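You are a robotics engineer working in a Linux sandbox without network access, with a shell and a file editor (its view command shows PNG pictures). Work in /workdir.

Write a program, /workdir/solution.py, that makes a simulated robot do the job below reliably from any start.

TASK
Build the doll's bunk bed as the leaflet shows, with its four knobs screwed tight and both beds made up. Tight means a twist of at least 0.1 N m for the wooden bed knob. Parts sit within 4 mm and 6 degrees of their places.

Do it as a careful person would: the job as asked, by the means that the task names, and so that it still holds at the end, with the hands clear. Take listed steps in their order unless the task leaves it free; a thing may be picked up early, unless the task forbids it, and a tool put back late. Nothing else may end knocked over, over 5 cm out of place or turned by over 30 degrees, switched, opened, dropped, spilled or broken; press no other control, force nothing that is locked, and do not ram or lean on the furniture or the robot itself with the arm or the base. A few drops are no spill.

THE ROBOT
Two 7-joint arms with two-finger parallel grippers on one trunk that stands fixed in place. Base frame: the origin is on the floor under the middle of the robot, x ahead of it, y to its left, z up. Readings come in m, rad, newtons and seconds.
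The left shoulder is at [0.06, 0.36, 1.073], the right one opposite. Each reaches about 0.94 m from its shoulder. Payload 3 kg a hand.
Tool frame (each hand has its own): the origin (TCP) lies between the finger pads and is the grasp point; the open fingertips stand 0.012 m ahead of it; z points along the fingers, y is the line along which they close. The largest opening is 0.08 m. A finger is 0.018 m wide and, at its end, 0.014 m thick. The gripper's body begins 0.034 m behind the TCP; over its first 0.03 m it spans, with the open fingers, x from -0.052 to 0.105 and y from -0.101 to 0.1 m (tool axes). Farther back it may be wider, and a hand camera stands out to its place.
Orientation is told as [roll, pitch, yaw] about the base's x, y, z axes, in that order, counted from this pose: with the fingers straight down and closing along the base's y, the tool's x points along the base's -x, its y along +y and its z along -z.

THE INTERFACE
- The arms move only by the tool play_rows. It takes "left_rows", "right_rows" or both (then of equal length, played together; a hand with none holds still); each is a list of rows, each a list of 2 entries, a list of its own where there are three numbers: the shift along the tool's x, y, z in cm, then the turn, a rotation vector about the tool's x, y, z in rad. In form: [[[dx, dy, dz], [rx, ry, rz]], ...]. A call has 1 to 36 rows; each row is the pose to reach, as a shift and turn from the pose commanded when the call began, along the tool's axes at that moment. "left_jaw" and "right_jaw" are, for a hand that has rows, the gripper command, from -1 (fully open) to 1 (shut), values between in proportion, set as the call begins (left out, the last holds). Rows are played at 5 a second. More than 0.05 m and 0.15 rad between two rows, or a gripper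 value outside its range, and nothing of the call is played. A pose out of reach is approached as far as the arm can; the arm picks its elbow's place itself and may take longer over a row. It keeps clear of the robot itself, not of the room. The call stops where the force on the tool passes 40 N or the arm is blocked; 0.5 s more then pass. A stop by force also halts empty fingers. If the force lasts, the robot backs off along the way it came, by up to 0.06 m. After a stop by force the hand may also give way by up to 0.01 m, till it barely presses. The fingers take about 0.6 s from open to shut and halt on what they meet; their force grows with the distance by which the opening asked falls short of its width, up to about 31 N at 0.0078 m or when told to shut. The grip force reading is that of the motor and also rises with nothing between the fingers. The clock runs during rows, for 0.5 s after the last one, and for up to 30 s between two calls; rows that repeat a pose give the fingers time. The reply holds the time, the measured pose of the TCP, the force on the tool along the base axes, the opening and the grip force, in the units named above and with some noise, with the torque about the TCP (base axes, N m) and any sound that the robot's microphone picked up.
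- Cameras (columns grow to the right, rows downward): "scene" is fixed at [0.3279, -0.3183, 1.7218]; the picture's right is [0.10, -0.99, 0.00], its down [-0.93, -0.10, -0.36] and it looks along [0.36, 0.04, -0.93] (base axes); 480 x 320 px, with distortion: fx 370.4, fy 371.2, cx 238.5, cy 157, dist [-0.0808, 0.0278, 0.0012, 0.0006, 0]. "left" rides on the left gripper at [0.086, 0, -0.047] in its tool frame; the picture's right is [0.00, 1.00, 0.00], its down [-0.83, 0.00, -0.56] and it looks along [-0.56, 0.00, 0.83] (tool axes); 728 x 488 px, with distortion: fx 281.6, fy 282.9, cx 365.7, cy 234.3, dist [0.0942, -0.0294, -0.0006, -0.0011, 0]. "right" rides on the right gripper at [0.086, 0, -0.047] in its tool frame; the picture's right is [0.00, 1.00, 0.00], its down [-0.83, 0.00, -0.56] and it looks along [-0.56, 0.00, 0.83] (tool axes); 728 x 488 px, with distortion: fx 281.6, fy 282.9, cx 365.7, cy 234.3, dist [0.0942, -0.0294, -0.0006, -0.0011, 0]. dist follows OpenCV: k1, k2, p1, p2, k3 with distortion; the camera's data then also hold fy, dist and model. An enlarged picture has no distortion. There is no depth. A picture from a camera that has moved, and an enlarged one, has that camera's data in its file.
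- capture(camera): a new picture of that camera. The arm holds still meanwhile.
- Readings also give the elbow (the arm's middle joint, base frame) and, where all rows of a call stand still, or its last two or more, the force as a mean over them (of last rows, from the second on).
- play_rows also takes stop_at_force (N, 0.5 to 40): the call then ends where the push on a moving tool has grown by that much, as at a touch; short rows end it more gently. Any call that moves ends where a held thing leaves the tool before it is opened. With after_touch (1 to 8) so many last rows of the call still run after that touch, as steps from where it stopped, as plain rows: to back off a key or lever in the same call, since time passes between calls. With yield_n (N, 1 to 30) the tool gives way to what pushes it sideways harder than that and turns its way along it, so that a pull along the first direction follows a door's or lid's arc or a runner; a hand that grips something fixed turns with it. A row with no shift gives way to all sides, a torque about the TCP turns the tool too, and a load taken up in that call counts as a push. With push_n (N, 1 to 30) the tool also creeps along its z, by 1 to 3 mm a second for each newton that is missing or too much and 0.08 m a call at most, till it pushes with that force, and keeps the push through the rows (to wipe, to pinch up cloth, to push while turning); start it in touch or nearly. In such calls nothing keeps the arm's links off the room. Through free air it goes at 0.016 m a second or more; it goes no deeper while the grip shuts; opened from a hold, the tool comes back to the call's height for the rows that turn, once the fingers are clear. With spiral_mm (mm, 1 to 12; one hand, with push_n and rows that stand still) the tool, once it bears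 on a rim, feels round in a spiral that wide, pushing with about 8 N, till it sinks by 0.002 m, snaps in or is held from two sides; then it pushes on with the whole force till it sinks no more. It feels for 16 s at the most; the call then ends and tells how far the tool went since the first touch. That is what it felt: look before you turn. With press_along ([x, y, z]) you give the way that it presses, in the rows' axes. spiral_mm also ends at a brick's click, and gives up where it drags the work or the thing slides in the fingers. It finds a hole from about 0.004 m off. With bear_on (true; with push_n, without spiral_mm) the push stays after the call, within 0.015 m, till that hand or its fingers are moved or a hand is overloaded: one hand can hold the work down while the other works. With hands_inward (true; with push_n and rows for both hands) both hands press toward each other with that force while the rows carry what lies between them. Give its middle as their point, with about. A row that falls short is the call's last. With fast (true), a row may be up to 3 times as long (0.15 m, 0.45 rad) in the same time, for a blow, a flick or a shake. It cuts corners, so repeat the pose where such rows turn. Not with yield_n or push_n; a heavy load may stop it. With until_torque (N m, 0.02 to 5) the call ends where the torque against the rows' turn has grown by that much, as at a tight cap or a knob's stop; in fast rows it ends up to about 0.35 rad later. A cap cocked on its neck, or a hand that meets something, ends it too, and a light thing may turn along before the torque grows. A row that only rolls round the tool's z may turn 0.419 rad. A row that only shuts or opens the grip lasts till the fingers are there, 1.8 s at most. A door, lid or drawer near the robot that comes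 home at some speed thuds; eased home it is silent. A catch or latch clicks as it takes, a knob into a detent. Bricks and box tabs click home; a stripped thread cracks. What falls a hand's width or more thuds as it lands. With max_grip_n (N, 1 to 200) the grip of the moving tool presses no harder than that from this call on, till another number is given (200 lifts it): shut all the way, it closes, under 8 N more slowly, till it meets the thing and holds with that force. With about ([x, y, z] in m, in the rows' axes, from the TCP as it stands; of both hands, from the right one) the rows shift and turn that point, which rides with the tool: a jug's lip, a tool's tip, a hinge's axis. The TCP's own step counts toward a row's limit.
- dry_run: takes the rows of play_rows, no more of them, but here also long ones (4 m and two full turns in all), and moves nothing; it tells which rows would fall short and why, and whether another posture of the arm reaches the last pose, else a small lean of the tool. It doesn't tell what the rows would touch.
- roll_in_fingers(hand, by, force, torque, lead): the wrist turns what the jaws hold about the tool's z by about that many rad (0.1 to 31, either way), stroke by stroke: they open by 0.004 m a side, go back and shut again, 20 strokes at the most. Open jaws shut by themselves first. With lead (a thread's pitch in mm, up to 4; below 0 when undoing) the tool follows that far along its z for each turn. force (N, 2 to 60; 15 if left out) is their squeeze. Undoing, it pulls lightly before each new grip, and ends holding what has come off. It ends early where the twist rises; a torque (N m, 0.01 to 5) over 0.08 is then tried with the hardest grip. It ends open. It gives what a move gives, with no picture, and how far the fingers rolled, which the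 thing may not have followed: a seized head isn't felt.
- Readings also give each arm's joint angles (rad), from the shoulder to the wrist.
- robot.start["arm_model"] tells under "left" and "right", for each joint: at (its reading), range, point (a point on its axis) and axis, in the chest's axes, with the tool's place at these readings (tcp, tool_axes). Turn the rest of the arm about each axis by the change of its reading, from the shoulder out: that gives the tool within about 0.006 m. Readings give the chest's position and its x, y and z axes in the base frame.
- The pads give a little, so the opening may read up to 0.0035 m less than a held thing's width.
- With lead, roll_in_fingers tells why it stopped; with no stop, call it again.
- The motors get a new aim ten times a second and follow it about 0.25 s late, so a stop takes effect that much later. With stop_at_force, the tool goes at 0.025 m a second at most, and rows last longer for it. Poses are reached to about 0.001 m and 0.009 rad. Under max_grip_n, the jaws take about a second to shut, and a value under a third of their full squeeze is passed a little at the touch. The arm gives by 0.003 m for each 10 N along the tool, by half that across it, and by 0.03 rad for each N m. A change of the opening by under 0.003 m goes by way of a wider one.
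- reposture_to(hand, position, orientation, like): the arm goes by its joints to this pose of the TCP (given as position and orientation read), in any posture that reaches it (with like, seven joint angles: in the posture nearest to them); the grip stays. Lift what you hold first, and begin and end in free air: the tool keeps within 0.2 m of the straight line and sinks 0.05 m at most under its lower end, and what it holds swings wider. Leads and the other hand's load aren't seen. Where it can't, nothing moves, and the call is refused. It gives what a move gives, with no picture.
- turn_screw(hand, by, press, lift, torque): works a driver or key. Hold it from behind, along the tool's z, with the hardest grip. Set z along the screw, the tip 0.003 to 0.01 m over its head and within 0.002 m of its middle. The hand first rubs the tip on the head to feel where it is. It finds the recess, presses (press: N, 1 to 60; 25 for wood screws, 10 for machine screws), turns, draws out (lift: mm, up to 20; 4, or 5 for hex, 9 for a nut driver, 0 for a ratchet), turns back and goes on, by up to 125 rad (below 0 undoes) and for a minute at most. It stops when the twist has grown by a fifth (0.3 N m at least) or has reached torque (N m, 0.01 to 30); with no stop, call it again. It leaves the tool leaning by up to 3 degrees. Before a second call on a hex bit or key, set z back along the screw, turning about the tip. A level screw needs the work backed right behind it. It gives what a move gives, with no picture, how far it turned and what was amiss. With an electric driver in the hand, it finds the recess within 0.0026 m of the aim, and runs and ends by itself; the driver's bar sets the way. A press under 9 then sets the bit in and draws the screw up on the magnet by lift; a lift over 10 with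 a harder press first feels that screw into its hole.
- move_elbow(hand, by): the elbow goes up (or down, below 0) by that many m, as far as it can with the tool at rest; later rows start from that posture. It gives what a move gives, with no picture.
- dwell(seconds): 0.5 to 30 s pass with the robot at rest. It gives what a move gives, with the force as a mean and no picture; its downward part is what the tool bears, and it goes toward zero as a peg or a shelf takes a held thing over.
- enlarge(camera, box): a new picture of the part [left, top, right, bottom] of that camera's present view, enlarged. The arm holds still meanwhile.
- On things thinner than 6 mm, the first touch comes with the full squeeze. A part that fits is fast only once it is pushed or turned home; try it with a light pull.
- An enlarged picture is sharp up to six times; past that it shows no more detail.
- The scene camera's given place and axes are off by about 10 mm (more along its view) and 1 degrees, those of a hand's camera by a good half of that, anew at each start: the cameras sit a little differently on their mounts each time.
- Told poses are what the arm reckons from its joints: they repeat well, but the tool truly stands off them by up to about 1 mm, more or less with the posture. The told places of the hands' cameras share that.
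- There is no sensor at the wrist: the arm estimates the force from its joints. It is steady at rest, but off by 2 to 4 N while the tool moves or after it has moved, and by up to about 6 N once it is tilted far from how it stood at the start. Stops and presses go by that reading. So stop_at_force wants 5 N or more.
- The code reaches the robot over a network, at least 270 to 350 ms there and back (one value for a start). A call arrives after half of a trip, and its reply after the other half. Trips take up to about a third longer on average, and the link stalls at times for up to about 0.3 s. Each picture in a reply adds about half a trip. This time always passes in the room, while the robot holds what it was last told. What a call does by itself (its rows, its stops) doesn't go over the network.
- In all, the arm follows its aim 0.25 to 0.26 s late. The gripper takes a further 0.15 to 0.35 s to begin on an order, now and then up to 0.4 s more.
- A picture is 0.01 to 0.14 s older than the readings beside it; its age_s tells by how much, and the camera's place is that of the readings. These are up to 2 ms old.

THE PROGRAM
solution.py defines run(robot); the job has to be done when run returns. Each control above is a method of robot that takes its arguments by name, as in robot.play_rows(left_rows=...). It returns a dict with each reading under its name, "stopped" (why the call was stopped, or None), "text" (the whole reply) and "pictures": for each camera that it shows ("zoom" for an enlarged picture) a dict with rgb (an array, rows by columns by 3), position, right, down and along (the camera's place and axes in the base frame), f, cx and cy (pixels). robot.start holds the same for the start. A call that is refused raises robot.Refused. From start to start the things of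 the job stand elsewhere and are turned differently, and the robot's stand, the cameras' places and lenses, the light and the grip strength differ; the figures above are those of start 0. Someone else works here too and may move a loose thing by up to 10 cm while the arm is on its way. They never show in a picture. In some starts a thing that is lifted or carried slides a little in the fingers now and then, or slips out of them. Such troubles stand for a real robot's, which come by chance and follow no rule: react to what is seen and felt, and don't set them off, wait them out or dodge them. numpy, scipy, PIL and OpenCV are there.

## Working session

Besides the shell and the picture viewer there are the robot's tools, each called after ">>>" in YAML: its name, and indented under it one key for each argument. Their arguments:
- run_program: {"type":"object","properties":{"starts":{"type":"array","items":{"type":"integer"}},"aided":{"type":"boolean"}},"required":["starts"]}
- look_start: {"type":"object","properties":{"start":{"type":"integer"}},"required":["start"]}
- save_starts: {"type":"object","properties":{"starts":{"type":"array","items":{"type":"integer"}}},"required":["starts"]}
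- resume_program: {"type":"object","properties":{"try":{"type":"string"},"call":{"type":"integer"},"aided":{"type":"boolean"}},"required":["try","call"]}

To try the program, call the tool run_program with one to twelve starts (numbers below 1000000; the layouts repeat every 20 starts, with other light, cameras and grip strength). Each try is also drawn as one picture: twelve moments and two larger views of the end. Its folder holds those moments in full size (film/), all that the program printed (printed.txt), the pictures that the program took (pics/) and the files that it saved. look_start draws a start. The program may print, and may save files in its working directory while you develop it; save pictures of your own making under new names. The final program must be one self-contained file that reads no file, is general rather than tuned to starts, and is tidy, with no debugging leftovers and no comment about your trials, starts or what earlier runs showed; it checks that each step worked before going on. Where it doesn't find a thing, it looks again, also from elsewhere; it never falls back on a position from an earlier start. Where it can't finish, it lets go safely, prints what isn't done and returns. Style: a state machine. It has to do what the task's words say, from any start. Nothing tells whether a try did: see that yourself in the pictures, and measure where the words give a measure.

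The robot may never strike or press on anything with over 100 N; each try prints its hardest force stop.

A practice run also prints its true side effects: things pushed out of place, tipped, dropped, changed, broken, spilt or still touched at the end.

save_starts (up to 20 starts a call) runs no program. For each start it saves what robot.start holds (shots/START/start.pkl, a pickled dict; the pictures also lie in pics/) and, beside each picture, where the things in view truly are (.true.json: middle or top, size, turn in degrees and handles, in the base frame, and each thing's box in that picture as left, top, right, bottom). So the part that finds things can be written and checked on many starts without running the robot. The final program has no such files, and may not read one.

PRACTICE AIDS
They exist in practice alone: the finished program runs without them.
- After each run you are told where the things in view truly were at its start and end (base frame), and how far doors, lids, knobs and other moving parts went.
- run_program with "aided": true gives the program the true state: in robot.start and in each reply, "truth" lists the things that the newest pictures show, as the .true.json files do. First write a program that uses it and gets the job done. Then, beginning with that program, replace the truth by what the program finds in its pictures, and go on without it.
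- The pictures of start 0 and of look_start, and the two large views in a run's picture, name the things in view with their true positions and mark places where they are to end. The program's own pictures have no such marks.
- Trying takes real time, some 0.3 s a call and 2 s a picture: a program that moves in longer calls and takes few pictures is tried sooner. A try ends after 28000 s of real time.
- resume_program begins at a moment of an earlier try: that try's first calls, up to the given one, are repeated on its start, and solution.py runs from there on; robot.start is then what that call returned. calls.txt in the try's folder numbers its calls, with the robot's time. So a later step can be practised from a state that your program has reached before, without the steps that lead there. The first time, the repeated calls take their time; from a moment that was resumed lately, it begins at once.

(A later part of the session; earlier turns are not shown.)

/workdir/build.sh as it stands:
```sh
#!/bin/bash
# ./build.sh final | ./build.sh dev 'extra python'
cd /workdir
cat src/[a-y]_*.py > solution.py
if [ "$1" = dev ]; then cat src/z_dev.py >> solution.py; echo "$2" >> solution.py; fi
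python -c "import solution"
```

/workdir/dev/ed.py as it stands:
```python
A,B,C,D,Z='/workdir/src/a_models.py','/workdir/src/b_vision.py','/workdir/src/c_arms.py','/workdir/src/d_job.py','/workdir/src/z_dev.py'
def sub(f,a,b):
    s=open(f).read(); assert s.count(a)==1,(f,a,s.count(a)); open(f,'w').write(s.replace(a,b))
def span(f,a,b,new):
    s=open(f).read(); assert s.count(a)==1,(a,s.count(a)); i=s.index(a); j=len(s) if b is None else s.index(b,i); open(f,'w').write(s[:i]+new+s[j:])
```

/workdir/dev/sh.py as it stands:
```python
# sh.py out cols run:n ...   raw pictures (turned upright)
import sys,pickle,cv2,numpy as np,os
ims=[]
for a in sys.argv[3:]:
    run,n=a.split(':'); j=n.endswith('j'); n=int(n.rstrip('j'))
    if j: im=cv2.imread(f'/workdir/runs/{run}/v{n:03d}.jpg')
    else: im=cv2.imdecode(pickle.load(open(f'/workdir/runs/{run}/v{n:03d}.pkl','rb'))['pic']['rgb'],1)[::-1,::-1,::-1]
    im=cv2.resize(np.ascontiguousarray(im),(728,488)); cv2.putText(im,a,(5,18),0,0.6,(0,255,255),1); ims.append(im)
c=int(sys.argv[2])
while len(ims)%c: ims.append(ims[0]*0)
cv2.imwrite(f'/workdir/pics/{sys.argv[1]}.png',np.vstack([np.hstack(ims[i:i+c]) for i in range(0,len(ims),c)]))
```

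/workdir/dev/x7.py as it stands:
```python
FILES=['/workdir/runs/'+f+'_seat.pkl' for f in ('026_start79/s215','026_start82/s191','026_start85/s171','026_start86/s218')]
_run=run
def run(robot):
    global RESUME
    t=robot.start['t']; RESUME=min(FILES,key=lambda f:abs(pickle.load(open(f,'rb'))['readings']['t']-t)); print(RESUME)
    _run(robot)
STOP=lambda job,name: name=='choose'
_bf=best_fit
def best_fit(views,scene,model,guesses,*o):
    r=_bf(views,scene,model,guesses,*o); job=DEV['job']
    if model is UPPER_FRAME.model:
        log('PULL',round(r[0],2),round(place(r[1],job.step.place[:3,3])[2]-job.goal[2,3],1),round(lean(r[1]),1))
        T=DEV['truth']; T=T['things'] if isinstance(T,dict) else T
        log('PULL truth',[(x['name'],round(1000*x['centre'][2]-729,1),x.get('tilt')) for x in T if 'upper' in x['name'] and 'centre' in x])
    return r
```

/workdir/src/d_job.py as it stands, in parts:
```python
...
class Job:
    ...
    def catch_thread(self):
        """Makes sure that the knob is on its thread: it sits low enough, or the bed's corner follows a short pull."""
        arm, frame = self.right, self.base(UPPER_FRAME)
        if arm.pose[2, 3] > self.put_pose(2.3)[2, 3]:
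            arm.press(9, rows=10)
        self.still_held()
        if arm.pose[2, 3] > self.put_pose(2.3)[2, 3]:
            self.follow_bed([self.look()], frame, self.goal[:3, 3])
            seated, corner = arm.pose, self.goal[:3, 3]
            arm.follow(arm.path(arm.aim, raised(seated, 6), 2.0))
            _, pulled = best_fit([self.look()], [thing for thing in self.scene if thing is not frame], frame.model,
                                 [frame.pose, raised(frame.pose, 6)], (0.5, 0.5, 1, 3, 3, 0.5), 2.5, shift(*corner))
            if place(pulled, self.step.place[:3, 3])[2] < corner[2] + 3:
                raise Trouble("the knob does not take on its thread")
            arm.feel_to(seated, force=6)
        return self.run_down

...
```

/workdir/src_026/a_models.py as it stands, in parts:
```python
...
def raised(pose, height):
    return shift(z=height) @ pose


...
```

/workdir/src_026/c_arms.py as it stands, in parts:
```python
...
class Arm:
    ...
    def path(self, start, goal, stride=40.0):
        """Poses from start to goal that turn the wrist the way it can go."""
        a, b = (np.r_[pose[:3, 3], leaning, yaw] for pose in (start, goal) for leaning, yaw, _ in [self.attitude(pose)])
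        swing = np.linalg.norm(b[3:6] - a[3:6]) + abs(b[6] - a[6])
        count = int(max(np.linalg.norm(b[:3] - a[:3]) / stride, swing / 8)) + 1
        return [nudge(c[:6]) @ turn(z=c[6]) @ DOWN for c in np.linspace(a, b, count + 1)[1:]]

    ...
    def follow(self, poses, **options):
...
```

```bash
cd /workdir && head -30 runs/028_start79/log.txt | cut -c1-260; python dev/sh.py m1 2 028_start79:218 028_start79:220
```

```text
== seat after call 215 step knob/7 cpu 1
   #216 t=493.9 r 7 {'stop_at_force': 6} [-87.   69.2 152.9] wr 137 q7 -2.787 w 21.0 g 30.0 F [0.9, -0.7, 1.4] Tz -0.07  stopped in row 7 (right hand): the force on the tool changed by as much as was asked; the commanded pose now lies on the row's lin 
== catch_thread after call 216 step knob/7 cpu 1
   #217 t=496.8 r 10 {'push_n': 9} [-86.8  70.  152.6] wr 137 q7 -2.787 w 21.0 g 30.2 F [0.0, -0.8, 8.7] Tz -0.04   
      TRUE held wooden bed knob off in tool [-0.1  0.1  1.2] tilt 0 yaw 62.0
      fit follow_bed upper frame v[218] sup 0.90 [  2.1  30.1 115.3   0.    0.   -0.1] moved [ 0.1 -0.3 -0.4  0.   0.   0.3]
   #219 t=499.1 r 4 {} [-86.3  69.8 153.7] wr 137 q7 -2.791 w 21.0 g 30.0 F [-0.2, -0.9, 0.3] Tz -0.03   
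      TRUE held wooden bed knob off in tool [-0.  -0.4  0.3] tilt 0 yaw 62.0
PULL 0.9 1.0 0.2
PULL truth [('upper bunk frame', 124.0, 0)]
TROUBLE the knob does not take on its thread
== recover after call 220 step knob/7 cpu 1
   #221 t=501.9 r 5 {} [-86.3  69.4 179.8] wr 137 q7 -2.819 w 21.0 g 30.3 F [0.7, -2.1, -1.4] Tz -0.12   
   #222 t=507.2 r 22 {} [-223.7   -8.4  298.3] wr -27 q7 -0.223 w 21.0 g 30.2 F [0.1, -1.4, -1.6] Tz -0.18   
   #223 t=508.6 r 3 {} [-229.2  -12.2  303.2] wr -35 q7 -0.103 w 21.0 g 30.1 F [-0.8, -1.7, -1.4] Tz -0.06   
      TRUE held wooden bed knob off in tool [0.3 0.  1. ] tilt 15 yaw -96.0
   #225 t=511.6 r 8 {} [  0.4 -12.1 302.5] wr -12 q7 -0.386 w 21.0 g 29.8 F [0.8, -0.6, -0.9] Tz -0.12   
      TRUE held wooden bed knob off in tool [-0.4 -0.2  1.1] tilt 16 yaw -97.0
   #227 t=514.4 r 7 {} [190.  -12.  301.6] wr 1 q7 -0.628 w 21.0 g 30.2 F [0.6, -0.8, -1.3] Tz -0.07   
      TRUE held wooden bed knob off in tool [ 0.  -0.   0.3] tilt 16 yaw -97.0
      fit follow_bed lower frame v[224, 226, 228] sup 0.31 [ 2.9 31.9  0.7  0.   0.  -1.4] moved [ 0.9  1.7 -0.   0.   0.  -1.3]
      fit follow_bed lower frame v[224, 226, 228] sup 0.32 [ 3.  31.9  0.7  0.   0.  -1.4] moved [ 0.9  1.7 -0.   0.   0.  -1.3]
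      match composite 0.12 0.27 [-246.3  120.2    0.7    0.     0.    61. ]
TROUBLE the bed is not to be seen
== recover after call 228 step knob/7 cpu 6
   #229 t=520.4 r 1 {} [190.7 -13.2 301.2] wr 1 q7 -0.628 w 21.0 g 30.3 F [0.4, -1.1, -0.7] Tz -0.09   
   #230 t=522.2 r 5 {} [190.1 -11.9 302.5] wr 1 q7 -0.628 w 21.0 g 29.6 F [1.0, -1.3, -0.8] Tz -0.16   
      TRUE held wooden bed knob off in tool [0.1 0.1 0.2] tilt 16 yaw -97.0
   #232 t=525.0 r 7 {} [  0.4 -11.1 302.1] wr -12 q7 -0.38 w 21.0 g 30.1 F [-0.3, -1.8, -1.6] Tz -0.07   
      TRUE held wooden bed knob off in tool [ 1.  -0.2  0.1] tilt 16 yaw -97.0
```

View /workdir/pics/m1.png

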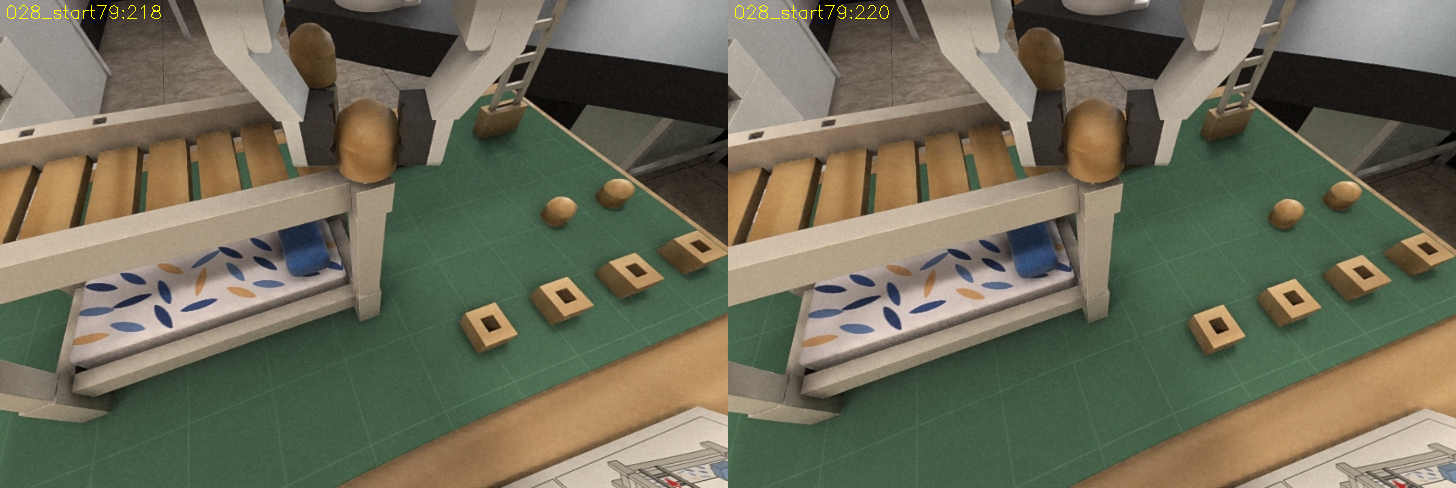

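```bash
cd /workdir && cat > /tmp/e.py <<'EOF'
exec(open('/workdir/dev/ed.py').read())
sub(D,'''            arm.follow(arm.path(arm.aim, raised(seated, 6), 2.0))
''','''            for _ in range(3):      # the first of it only takes the press off
                arm.follow(arm.path(arm.aim, raised(seated, 6), 2.0))
''')
EOF
python /tmp/e.py; ./build.sh dev "$(cat dev/x7.py)"
```

```text
(no output)
```

>>> resume_program:
  try: "026_start79"
  call: 215
  aided: true

```text
start 79: the program ran to its end; ended at 555 s after 22 calls; force stops 0; side effects: none; picture: runs/029_start79/film.png
truly, at the start (base frame, m): upper bunk frame middle [0.898, -0.34, 0.737], turned -45.0 degrees; bed post middle [0.488, 0.099, 0.788], turned -45.0 degrees; bed post middle [0.53, 0.056, 0.788], turned -45.0 degrees; bed post middle [0.573, 0.014, 0.788], turned -45.0 degrees; bed post middle [0.615, -0.028, 0.788], turned -45.0 degrees; doll mattress middle [0.795, -0.393, 0.74], turned -45.0 degrees; blue doll pillow middle [0.885, -0.482, 0.737], turned -45.0 degrees; doll mattress middle [0.728, -0.46, 0.74], turned -45.0 degrees; purple doll pillow middle [0.818, -0.55, 0.737], turned -45.0 degrees; guard rail middle [0.467, -0.156, 0.749], turned -45.0 degrees; bunk ladder middle [0.368, -0.064, 0.798], turned -45.0 degrees; wooden bed knob middle [0.438, 0.049, 0.739], turned -45.0 degrees; wooden bed knob middle [0.481, 0.007, 0.739], turned -45.0 degrees; wooden bed knob middle [0.523, -0.035, 0.739], turned -45.0 degrees; wooden bed knob middle [0.566, -0.078, 0.739], turned -45.0 degrees; lower bunk frame middle [0.668, -0.202, 0.749], turned -45.0 degrees
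truly, at the end (base frame, m): upper bunk frame middle [0.67, -0.201, 0.852], turned -46.0 degrees; bed post middle [0.581, -0.164, 0.811], turned -50.0 degrees; bed post middle [0.704, -0.292, 0.811], turned -45.0 degrees; bed post middle [0.636, -0.111, 0.811], turned -51.0 degrees; bed post middle [0.759, -0.24, 0.811], turned -46.0 degrees; doll mattress middle [0.67, -0.201, 0.761], turned -46.0 degrees; blue doll pillow middle [0.63, -0.161, 0.78], turned -46.0 degrees; doll mattress middle [0.728, -0.46, 0.74], turned -45.0 degrees; purple doll pillow middle [0.818, -0.55, 0.737], turned -45.0 degrees; guard rail middle [0.467, -0.156, 0.749], turned -45.0 degrees; bunk ladder middle [0.368, -0.064, 0.798], turned -45.0 degrees; wooden bed knob middle [0.438, 0.049, 0.739], turned -45.0 degrees; wooden bed knob middle [0.481, 0.007, 0.739], turned -45.0 degrees; wooden bed knob middle [0.581, -0.164, 0.872], turned 169.0 degrees; wooden bed knob middle [0.636, -0.111, 0.872], turned -125.0 degrees; lower bunk frame middle [0.67, -0.202, 0.749], turned -46.0 degrees
/workdir/runs/026_start79/s215_seat.pkl
t 554.4 calls 237 cpu 1
```

```bash
cd /workdir && head -40 runs/029_start79/log.txt | cut -c1-200
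```

```text
== seat after call 215 step knob/7 cpu 0
   #216 t=493.9 r 7 {'stop_at_force': 6} [-87.2  69.1 153. ] wr 137 q7 -2.787 w 21.0 g 29.7 F [0.7, -0.8, 1.5] Tz -0.07  stopped in row 7 (right hand): the force on the tool changed by as much as was 
== catch_thread after call 216 step knob/7 cpu 0
   #217 t=496.8 r 10 {'push_n': 9} [-87.   69.7 152.6] wr 137 q7 -2.787 w 21.0 g 29.7 F [0.2, -0.6, 9.2] Tz -0.06   
      TRUE held wooden bed knob off in tool [0.2 0.2 1.2] tilt 0 yaw 62.0
      fit follow_bed upper frame v[218] sup 0.91 [  2.2  30.4 115.3   0.    0.   -0.2] moved [ 0.3 -0.1 -0.4  0.   0.   0.1]
   #219 t=498.9 r 3 {} [-87.3  69.3 154.6] wr 137 q7 -2.789 w 21.0 g 29.9 F [0.2, -1.4, -0.2] Tz 0.0   
   #220 t=500.2 r 2 {} [-87.1  69.  158.3] wr 137 q7 -2.793 w 21.0 g 30.1 F [0.0, -1.7, 0.4] Tz -0.14   
   #221 t=501.2 r 1 {} [-87.2  69.1 158.3] wr 137 q7 -2.793 w 21.0 g 30.3 F [-0.3, -2.0, 0.1] Tz -0.16   
      TRUE held wooden bed knob off in tool [ 0.  -0.3  0.9] tilt 0 yaw 62.0
PULL 0.92 6.7 4.1
PULL truth [('upper bunk frame', 126.0, 4)]
   #223 t=503.2 r 2 {'stop_at_force': 6} [-86.5  70.  152.9] wr 137 q7 -2.789 w 21.0 g 29.9 F [-0.3, -0.5, 1.6] Tz 0.07   
== run_down after call 223 step knob/7 cpu 1
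   #224 t=506.6 r 12 {} [-86.3  69.5 151.8] wr -135 q7 1.552 w 21.0 g 29.6 F [0.6, -0.3, 0.9] Tz -0.07   
   #225 t=511.0 r 16 {'right_jaw': 0.2} [-87.3  69.7 150.3] wr 137 q7 -2.784 w 32.0 g 0.0 F [0.1, -0.7, -0.5] Tz -0.14   
   #226 t=515.7 r 15 {'right_jaw': 1.0} [-86.3  70.1 149.1] wr -136 q7 1.562 w 21.0 g 30.2 F [0.3, -1.5, 1.0] Tz -0.02   
   #227 t=519.9 r 16 {'right_jaw': 0.2} [-87.5  69.6 150.7] wr 136 q7 -2.786 w 32.0 g 0.1 F [-0.3, -2.4, -0.1] Tz -0.08   
   #228 t=524.1 r 15 {'right_jaw': 1.0} [-86.6  70.2 149.3] wr -136 q7 1.566 w 20.9 g 29.2 F [0.4, -2.8, 0.1] Tz -0.08   
   #229 t=528.9 r 16 {'right_jaw': 0.2} [-85.9  70.1 150.6] wr 136 q7 -2.782 w 31.9 g 0.1 F [-0.5, -3.6, -0.2] Tz -0.05   
   #230 t=533.1 r 15 {'right_jaw': 1.0} [-86.3  69.5 149.8] wr -136 q7 1.553 w 20.8 g 30.4 F [0.2, -2.4, 0.1] Tz -0.05   
   #231 t=537.5 r 16 {'right_jaw': 0.2} [-86.6  70.1 150.7] wr 136 q7 -2.784 w 31.8 g 0.1 F [-1.0, -2.0, -0.1] Tz -0.21   
   #232 t=542.0 r 15 {'right_jaw': 1.0} [-87.3  69.7 149.4] wr -136 q7 1.562 w 20.7 g 30.4 F [-0.5, -1.4, 1.7] Tz -0.09   
   #233 t=546.5 r 16 {'right_jaw': 0.2} [-87.   69.8 150.6] wr 136 q7 -2.786 w 31.7 g 0.1 F [0.6, -2.6, 0.2] Tz 0.01   
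   #234 t=550.7 r 15 {'right_jaw': 1.0} [-86.4  69.4 149.9] wr -136 q7 1.559 w 20.6 g 29.9 F [0.2, -1.4, 1.0] Tz -0.15   
== release after call 234 step knob/7 cpu 1
   #235 t=552.5 r 1 {'right_jaw': 0.2} [-86.5  69.5 149.9] wr -136 q7 1.557 w 31.6 g 0.0 F [0.5, -1.3, 1.4] Tz -0.08   
   #236 t=554.4 r 5 {} [-86.5  69.2 193.1] wr -136 q7 1.562 w 31.6 g 0.0 F [-0.6, -0.5, 0.2] Tz -0.12   
== check after call 236 step knob/7 cpu 1
      fit follow_bed upper frame v[237] sup 0.95 [  1.   31.6 115.7   0.    0.   -1. ] moved [-1.2  1.2  0.   0.   0.  -0.7]
      fit sits_right knob v[237] sup 0.92 [-86.9  70.9 133.8   0.    0.   98.9] moved [-0.2 -0.5  0.6  0.  -0.  -0.1]
== choose after call 237 step knob/6 cpu 1
```

```bash
cd /workdir && cat src/a_models.py
```

```text
"""Builds the doll's bunk bed with a two-armed robot.

Lengths are in mm and poses are 4 x 4 matrices in the robot's base frame, unless said otherwise.
The bed's own x runs from the head end to the foot end, its y from the front to the back.
"""
import itertools
from contextlib import suppress
from dataclasses import dataclass

import cv2
import numpy as np
from scipy.optimize import least_squares
from scipy.spatial import ConvexHull
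from scipy.spatial.transform import Rotation


# ---------------------------------------------------------------- poses

def shift(x=0.0, y=0.0, z=0.0):
    pose = np.eye(4)
    pose[:3, 3] = x, y, z
    return pose


def turn(x=0.0, y=0.0, z=0.0):
    """The pose that turns by a rotation vector given in degrees."""
    pose = np.eye(4)
    pose[:3, :3] = Rotation.from_rotvec([x, y, z], degrees=True).as_matrix()
    return pose


def nudge(step):
    """The pose for a shift and a rotation vector in degrees, six numbers in all; or the poses for many."""
    step = np.asarray(step, float)
    pose = np.tile(np.eye(4), (*step.shape[:-1], 1, 1))
    turns = Rotation.from_rotvec(step[..., 3:].reshape(-1, 3), degrees=True).as_matrix()
    pose[..., :3, :3], pose[..., :3, 3] = turns.reshape(*step.shape[:-1], 3, 3), step[..., :3]
    return pose


def inverse(pose):
    return np.linalg.inv(pose)


def place(pose, points):
    return np.asarray(points, float) @ pose[:3, :3].T + pose[:3, 3]


def unit(vectors):
    return vectors / np.maximum(np.linalg.norm(vectors, axis=-1, keepdims=True), 1e-9)


def steps_to(start, goal):
    """The shift and the rotation vector in degrees that lead from one pose to another, in the first one's axes."""
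    step = inverse(start) @ goal
    return np.r_[step[:3, 3], Rotation.from_matrix(step[:3, :3]).as_rotvec(degrees=True)]


def difference(a, b):
    """The distance and the angle between two poses."""
    return np.linalg.norm(steps_to(a, b).reshape(2, 3), axis=1)


def heading(vector):
    return np.degrees(np.arctan2(vector[1], vector[0]))


def raised(pose, height):
    return shift(z=height) @ pose


def flip(height):
    """The pose that lays a thing of this height on its back."""
    return shift(z=height) @ turn(x=180)


def towards_z(direction):
    """The shortest turn that makes a direction point up."""
    axis = np.cross(direction, (0, 0, 1))
    return turn(*unit(axis) * np.degrees(np.arctan2(np.linalg.norm(axis), direction[2]))) if axis.any() else (
        turn(x=180 * (direction[2] < 0)))


def lean(pose):
    """How far a pose's z axis is from the vertical, in degrees."""
    return np.degrees(np.arccos(min(abs(pose[2, 2]), 1.0)))


# ---------------------------------------------------------------- shapes of the parts

GREEN, WHITE, WOOD, HOLE, METAL, CLOTH, BLUE, PURPLE, ROBOT, UNKNOWN = range(10)


class Shape:
    """A convex piece of one colour."""

    def __init__(self, colour, corners):
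        hull = ConvexHull(corners)
        self.colour = colour
        self.corners = hull.points[hull.vertices]
        self.planes = np.unique(hull.equations.round(4), axis=0)
        self.triangles = hull.points[hull.simplices]

    def surface(self, spacing):
        points = []
        for a, b, c in self.triangles:
            a, b, c = min(((a, b, c), (b, c, a), (c, a, b)), key=lambda t: np.linalg.norm(t[1] - t[2]))
            s, t = (np.linspace(0, 1, int(np.linalg.norm(e) / spacing) + 2) for e in (b - a, c - b))
            points.append((a + s[:, None, None] * (b - a + t[None, :, None] * (c - b))).reshape(-1, 3))
        return np.vstack(points)


def box(colour, x, y, z):
    return Shape(colour, list(itertools.product(x, y, z)))


def block(colour, x, y, length, width, z):
    return box(colour, (x - length / 2, x + length / 2), (y - width / 2, y + width / 2), z)


def hole(x, y, width, z):
    return block(HOLE, x, y, width, width, (z - 0.5, z + 0.05))


def turned(colour, profile, x=0.0, y=0.0):
    angles = np.linspace(0, 2 * np.pi, 16, endpoint=False)
    return Shape(colour, [(x + r * np.cos(a), y + r * np.sin(a), z) for r, z in profile for a in angles])


def cushion(colour, size, radius):
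    core = np.array(size) / 2 - radius
    bulges = unit(np.array([d for d in itertools.product((0, 1), repeat=3) if any(d)], float))
    signs = np.array(list(itertools.product((-1, 1), repeat=3)))
    return Shape(colour, (signs[:, None] * (core + radius * bulges)).reshape(-1, 3) + (0, 0, size[2] / 2))


class Model:
    """A rigid set of shapes; its origin is in the middle of its foot."""

    def __init__(self, shapes, twins=()):
        self.shapes = shapes
        self.twins = [np.eye(4), *twins]
        self.colours = np.array([s.colour for s in shapes])
        self.planes = np.vstack([s.planes for s in shapes])
        self.first_plane = np.cumsum([0] + [len(s.planes) for s in shapes[:-1]])
        self.corners = np.vstack([s.corners for s in shapes])
        self.middle = (self.corners.min(0) + self.corners.max(0)) / 2
        self.radius = np.linalg.norm(self.corners - self.middle, axis=1).max()
        self._points = None

    @property
    def points(self):
        """Points spread over the surface, for clearance checks."""
        if self._points is None:
            points = np.vstack([s.surface(3.0) for s in self.shapes])
            self._points = points[np.unique(np.round(points / 2.5), axis=0, return_index=True)[1]]
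        return self._points

    def resting(self, orientation):
        """The pose with this orientation in which it touches the level z = 0, its middle over the origin."""
        x, y, _ = place(orientation, self.middle)
        return shift(-x, -y, -place(orientation, self.corners)[:, 2].min()) @ orientation

    def distance(self, points):
        """Roughly how far points are outside each shape."""
        return np.maximum.reduceat(points @ self.planes[:, :3].T + self.planes[:, 3], self.first_plane, axis=1)

    def cast(self, origins, rays, margin=0.0):
        """For each ray the distance to the first shape that it meets (inf for none) and that shape's number."""
        slope = rays @ self.planes[:, :3].T
        slope[np.abs(slope) < 1e-9] = 1e-9
        reach = -(origins @ self.planes[:, :3].T + self.planes[:, 3] - margin) / slope
        enter = np.maximum.reduceat(np.where(slope < 0, reach, -np.inf), self.first_plane, axis=1)
        leave = np.minimum.reduceat(np.where(slope > 0, reach, np.inf), self.first_plane, axis=1)
        distance = np.where((enter < leave) & (leave > 0), enter, np.inf)
        return distance.min(1), distance.argmin(1)


CORNERS = [(89, 38), (-89, 38), (89, -38), (-89, -38)]
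HALF_TURN = [turn(z=180)]
QUARTER_TURNS = [turn(z=a) for a in (90, 180, 270)]


def frame_shapes(height, rail_z, socket):
    rails = (rail_z, rail_z + 16)
    shapes = [block(WHITE, x, y, 16, 16, (0, height)) for x, y in CORNERS]
    shapes += [hole(x, y, socket, height) for x, y in CORNERS]
    shapes += [block(WHITE, 0, y, 162, 10, rails) for y in (-35, 35)]
    shapes += [block(WHITE, x, 0, 10, 60, rails) for x in (-86, 86)]
    shapes += [block(HOLE, 20.7 * i, 0, 4.2, 60, (rail_z + 4.7, rail_z + 5.05)) for i in range(-3, 4)]
    return shapes + [block(WOOD, 0, 0, 162, 60, (rail_z, rail_z + 5))]


def ladder_shapes():
    shapes = [block(WHITE, 0, -5, 24, 5, (z - 3, z + 3)) for z in range(23, 124, 25)]
    for x in (-15, 15):
        shapes += [block(WHITE, x, -5, 6, 6, (0, 131)), block(WHITE, x, 0, 6, 16, (131, 137)),
                   turned(WOOD, [(2, 123), (2, 131)], x, 5)]
    return shapes


def guard_rail_shapes():
    shapes = [block(WHITE, 0, 0, 86, 7, (26, 37))]
    for x in (-35, 35):
        shapes += [block(WHITE, x, 0, 8, 7, (10, 26)), turned(WOOD, [(2, 0), (2, 10)], x)]
    return shapes


class Thing:
    """A model at a pose."""

    def __init__(self, model, pose, kind=None, holder=None):
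        self.model, self.pose, self.kind, self.holder = model, pose, kind, holder

    @property
    def corners(self):
        return place(self.pose, self.model.corners)


def merged(things, origin):
    """One model of several things, as they stand relative to a pose."""
    return Model([Shape(shape.colour, place(inverse(origin) @ thing.pose, shape.corners))
                  for thing in things for shape in thing.model.shapes])


@dataclass(eq=False)
class Kind:
    """A kind of part, and how it is handled."""
    name: str
    model: Model
    grips: list                     # (point, closing axis, width), the best first
    slack: tuple = (20, 12)         # by how much the fingers stand wider than that: to take it, to let it go
    squeeze: float = 200            # N
    play: float = 8.5               # how far from the middle of the pads the point of a grip may lie
    fall: float = 0                 # how far short of its place it may be let go, where the fingers have no room
    holder: Model = None            # the fixed block that it stands in at first ...
    in_holder: float = 0            # ... and how high
    lookalike: np.ndarray = None    # a half turn that only details tell apart
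    tilts: tuple = ((0, 0),)        # the turns about x and y with which it can lie on a level

    @property
    def rests(self):
        return [self.model.resting(turn(*tilt)) for tilt in self.tilts]

    def headings(self, rest):
        """The range of headings over which it looks different when it rests like this."""
        return 0, 360 / sum(np.allclose(twin[:3, :3] @ rest[2, :3], rest[2, :3]) for twin in self.model.twins)


X, Y, Z = np.eye(3)
BOX_TILTS = (0, 0), (0, 90), (90, 0)


def pillow(name, colour):
    grips = [((0, 0, z), axis, width) for z in (15, 1, 8) for axis, width in ((Y, 44), (X, 28))]
    twins = [*HALF_TURN, flip(16), flip(16) @ turn(z=180)]
    return Kind(name, Model([cushion(colour, (28, 44, 16), 5)], twins), grips,
                squeeze=6, play=5, fall=1, tilts=BOX_TILTS)


BOARD = Kind("board", Model([block(GREEN, 0, 0, 760, 320, (-9, 0))]), [])
BOARD_HALF = BOARD.model.corners.max(0)[:2]
LOWER_FRAME = Kind("lower frame", Model(frame_shapes(40, 16, 8.6), HALF_TURN), [])
UPPER_FRAME = Kind("upper frame", Model(frame_shapes(16, 0, 8) + [hole(x, -35, 5, 16) for x in (-59, 11, 38, 68)]),
                   [((x, y, 19), Y, 10) for y in (-35, 35) for x in (0, -12, 12, -24, 24, -40, 40)],
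                   slack=(16, 14), lookalike=turn(z=180))
MATTRESS = Kind("mattress", Model([cushion(CLOTH, (158, 56, 22), 3.5)], HALF_TURN),
                [((x, 0, z), Y, 56) for x in (0, -20, 20, -45, 45, -65, 65) for z in (18, 11, 4)]
                + [((x, 0, 11), Z, 22) for x in (-65, 65)],
                slack=(22, 12), squeeze=10, play=5, fall=5, tilts=BOX_TILTS)
BLUE_PILLOW, PURPLE_PILLOW = pillow("blue pillow", BLUE), pillow("purple pillow", PURPLE)
POST = Kind("post", Model([block(WOOD, 0, 0, 8, 8, (0, 15)), block(WHITE, 0, 0, 14, 14, (15, 90)),
                           turned(METAL, [(3, 90), (3, 112), (1.5, 114)])], QUARTER_TURNS),
            [((0, 0, z), axis, 14) for z in (85, 70, 55, 38, 22) for axis in (X, Y)],
            holder=Model([block(WOOD, 0, 0, 24, 24, (0, 17))]), in_holder=2, tilts=((0, 90),))
KNOB = Kind("knob", Model([turned(WOOD, [(11.1, 0), (11.2, 13), (10.4, 16), (8, 18.8), (4, 20.4)])],
                          [turn(z=a) for a in range(20, 360, 20)]),
            [((0, 0, 15.5), turn(z=a)[:3, 0], 22) for a in range(0, 180, 30)] + [((0, 0, 8), Y, 22)],
            slack=(18, 10), tilts=((0, 0), (0, 90), (0, 180)))
LADDER = Kind("ladder", Model(ladder_shapes()),
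              [((x, y, z), X, 6) for y, z in ((-10.5, 141.5), (-6, 133), (-4, 134), (4, 134)) for x in (-15, 15)]
              + [((0, -5, 75), X, 36)],
              slack=(9, 8), holder=Model([block(WOOD, 0, -5, 48, 17, (0, 27))]), lookalike=shift(y=-10) @ turn(z=180),
              tilts=((90, 0), (-85.6, 0)))
GUARD_RAIL = Kind("guard rail", Model(guard_rail_shapes(), HALF_TURN),
                  [((0, 0, 37), Y, 7), *[((x, y, 19), X, 8) for x in (-35, 35) for y in (-2, 2)], ((0, 0, 31.5), Z, 11)],
                  slack=(16, 9), fall=3, holder=Model([block(WOOD, 0, 0, 90, 16, (0, 12))]), in_holder=2, tilts=((90, 0),))


@dataclass(eq=False)
class Step:
    """One step of the leaflet: a part goes to a place on a frame, and slides into it by depth."""
    kind: Kind
    base: Kind
    place: np.ndarray
    depth: float = 0
    pegged: bool = False
    stand_off: float = 0    # how far behind its place it is first held, so that the camera sees past it


LEAFLET = [
    Step(MATTRESS, LOWER_FRAME, shift(0, 0, 21), 11, stand_off=-45),
    Step(BLUE_PILLOW, LOWER_FRAME, shift(-58, 0, 43)),
    *[Step(POST, LOWER_FRAME, shift(x, y, 25), 15, True) for x, y in CORNERS],
    Step(UPPER_FRAME, LOWER_FRAME, shift(0, 0, 115), 24, True, stand_off=45),
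    *[Step(KNOB, UPPER_FRAME, shift(x, y, 20), 4, True) for x, y in sorted(CORNERS)],
    Step(MATTRESS, UPPER_FRAME, shift(0, 0, 5), 11, stand_off=-45),
    Step(PURPLE_PILLOW, UPPER_FRAME, shift(-58, 0, 27)),
    Step(LADDER, UPPER_FRAME, shift(53, -40, -115), 8, True, stand_off=-35),
    Step(GUARD_RAIL, UPPER_FRAME, shift(-24, -35, 6), 10, True, stand_off=-35),
]


# ---------------------------------------------------------------- shape of a hand, in its tool frame

def finger_shapes(opening):
    shapes = []
    for side in (-1, 1):
        tip, knuckle, root = ([(x, side * (opening / 2 + y), z) for x in (-half, half) for y in span]
                              for half, span, z in ((9, (0, 14), 12), (10, (0, 18), -10), (11, (3, 30), -36)))
        shapes += [Shape(ROBOT, tip + knuckle), Shape(ROBOT, knuckle + root)]
    return shapes


PALM = Shape(ROBOT, [(x, y, z) for half, z in ((22, -32), (36, -48), (36, -110))
                     for x in (-half, half) for y in (-104, 104)])
HAND_BODY = Model([PALM, box(ROBOT, (-56, 80), (-22, 22), (-100, -54)), box(ROBOT, (74, 114), (-24, 24), (-80, -36)),
                   turned(ROBOT, [(92, -108), (92, -140), (55, -250)])])
FINGER_POINTS = np.vstack([shape.surface(2.5) for shape in finger_shapes(0)[2:]])
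BODY_POINTS = np.vstack([shape.surface(9.0) for shape in HAND_BODY.shapes])
# the forearm's end, with its x towards the elbow and its z along the tool
WRIST_POINTS = Shape(ROBOT, [(88 + x + 60 * np.cos(a), y, 60 * np.sin(a) - 207) for x in (-20, 20) for y in (-60, 135)
                             for a in np.radians(range(0, 360, 30))]).surface(12.0)


def hand_points(opening):
    finger = FINGER_POINTS + (0, opening / 2, 0)
    return np.vstack([finger, finger * (1, -1, 1), BODY_POINTS])
```

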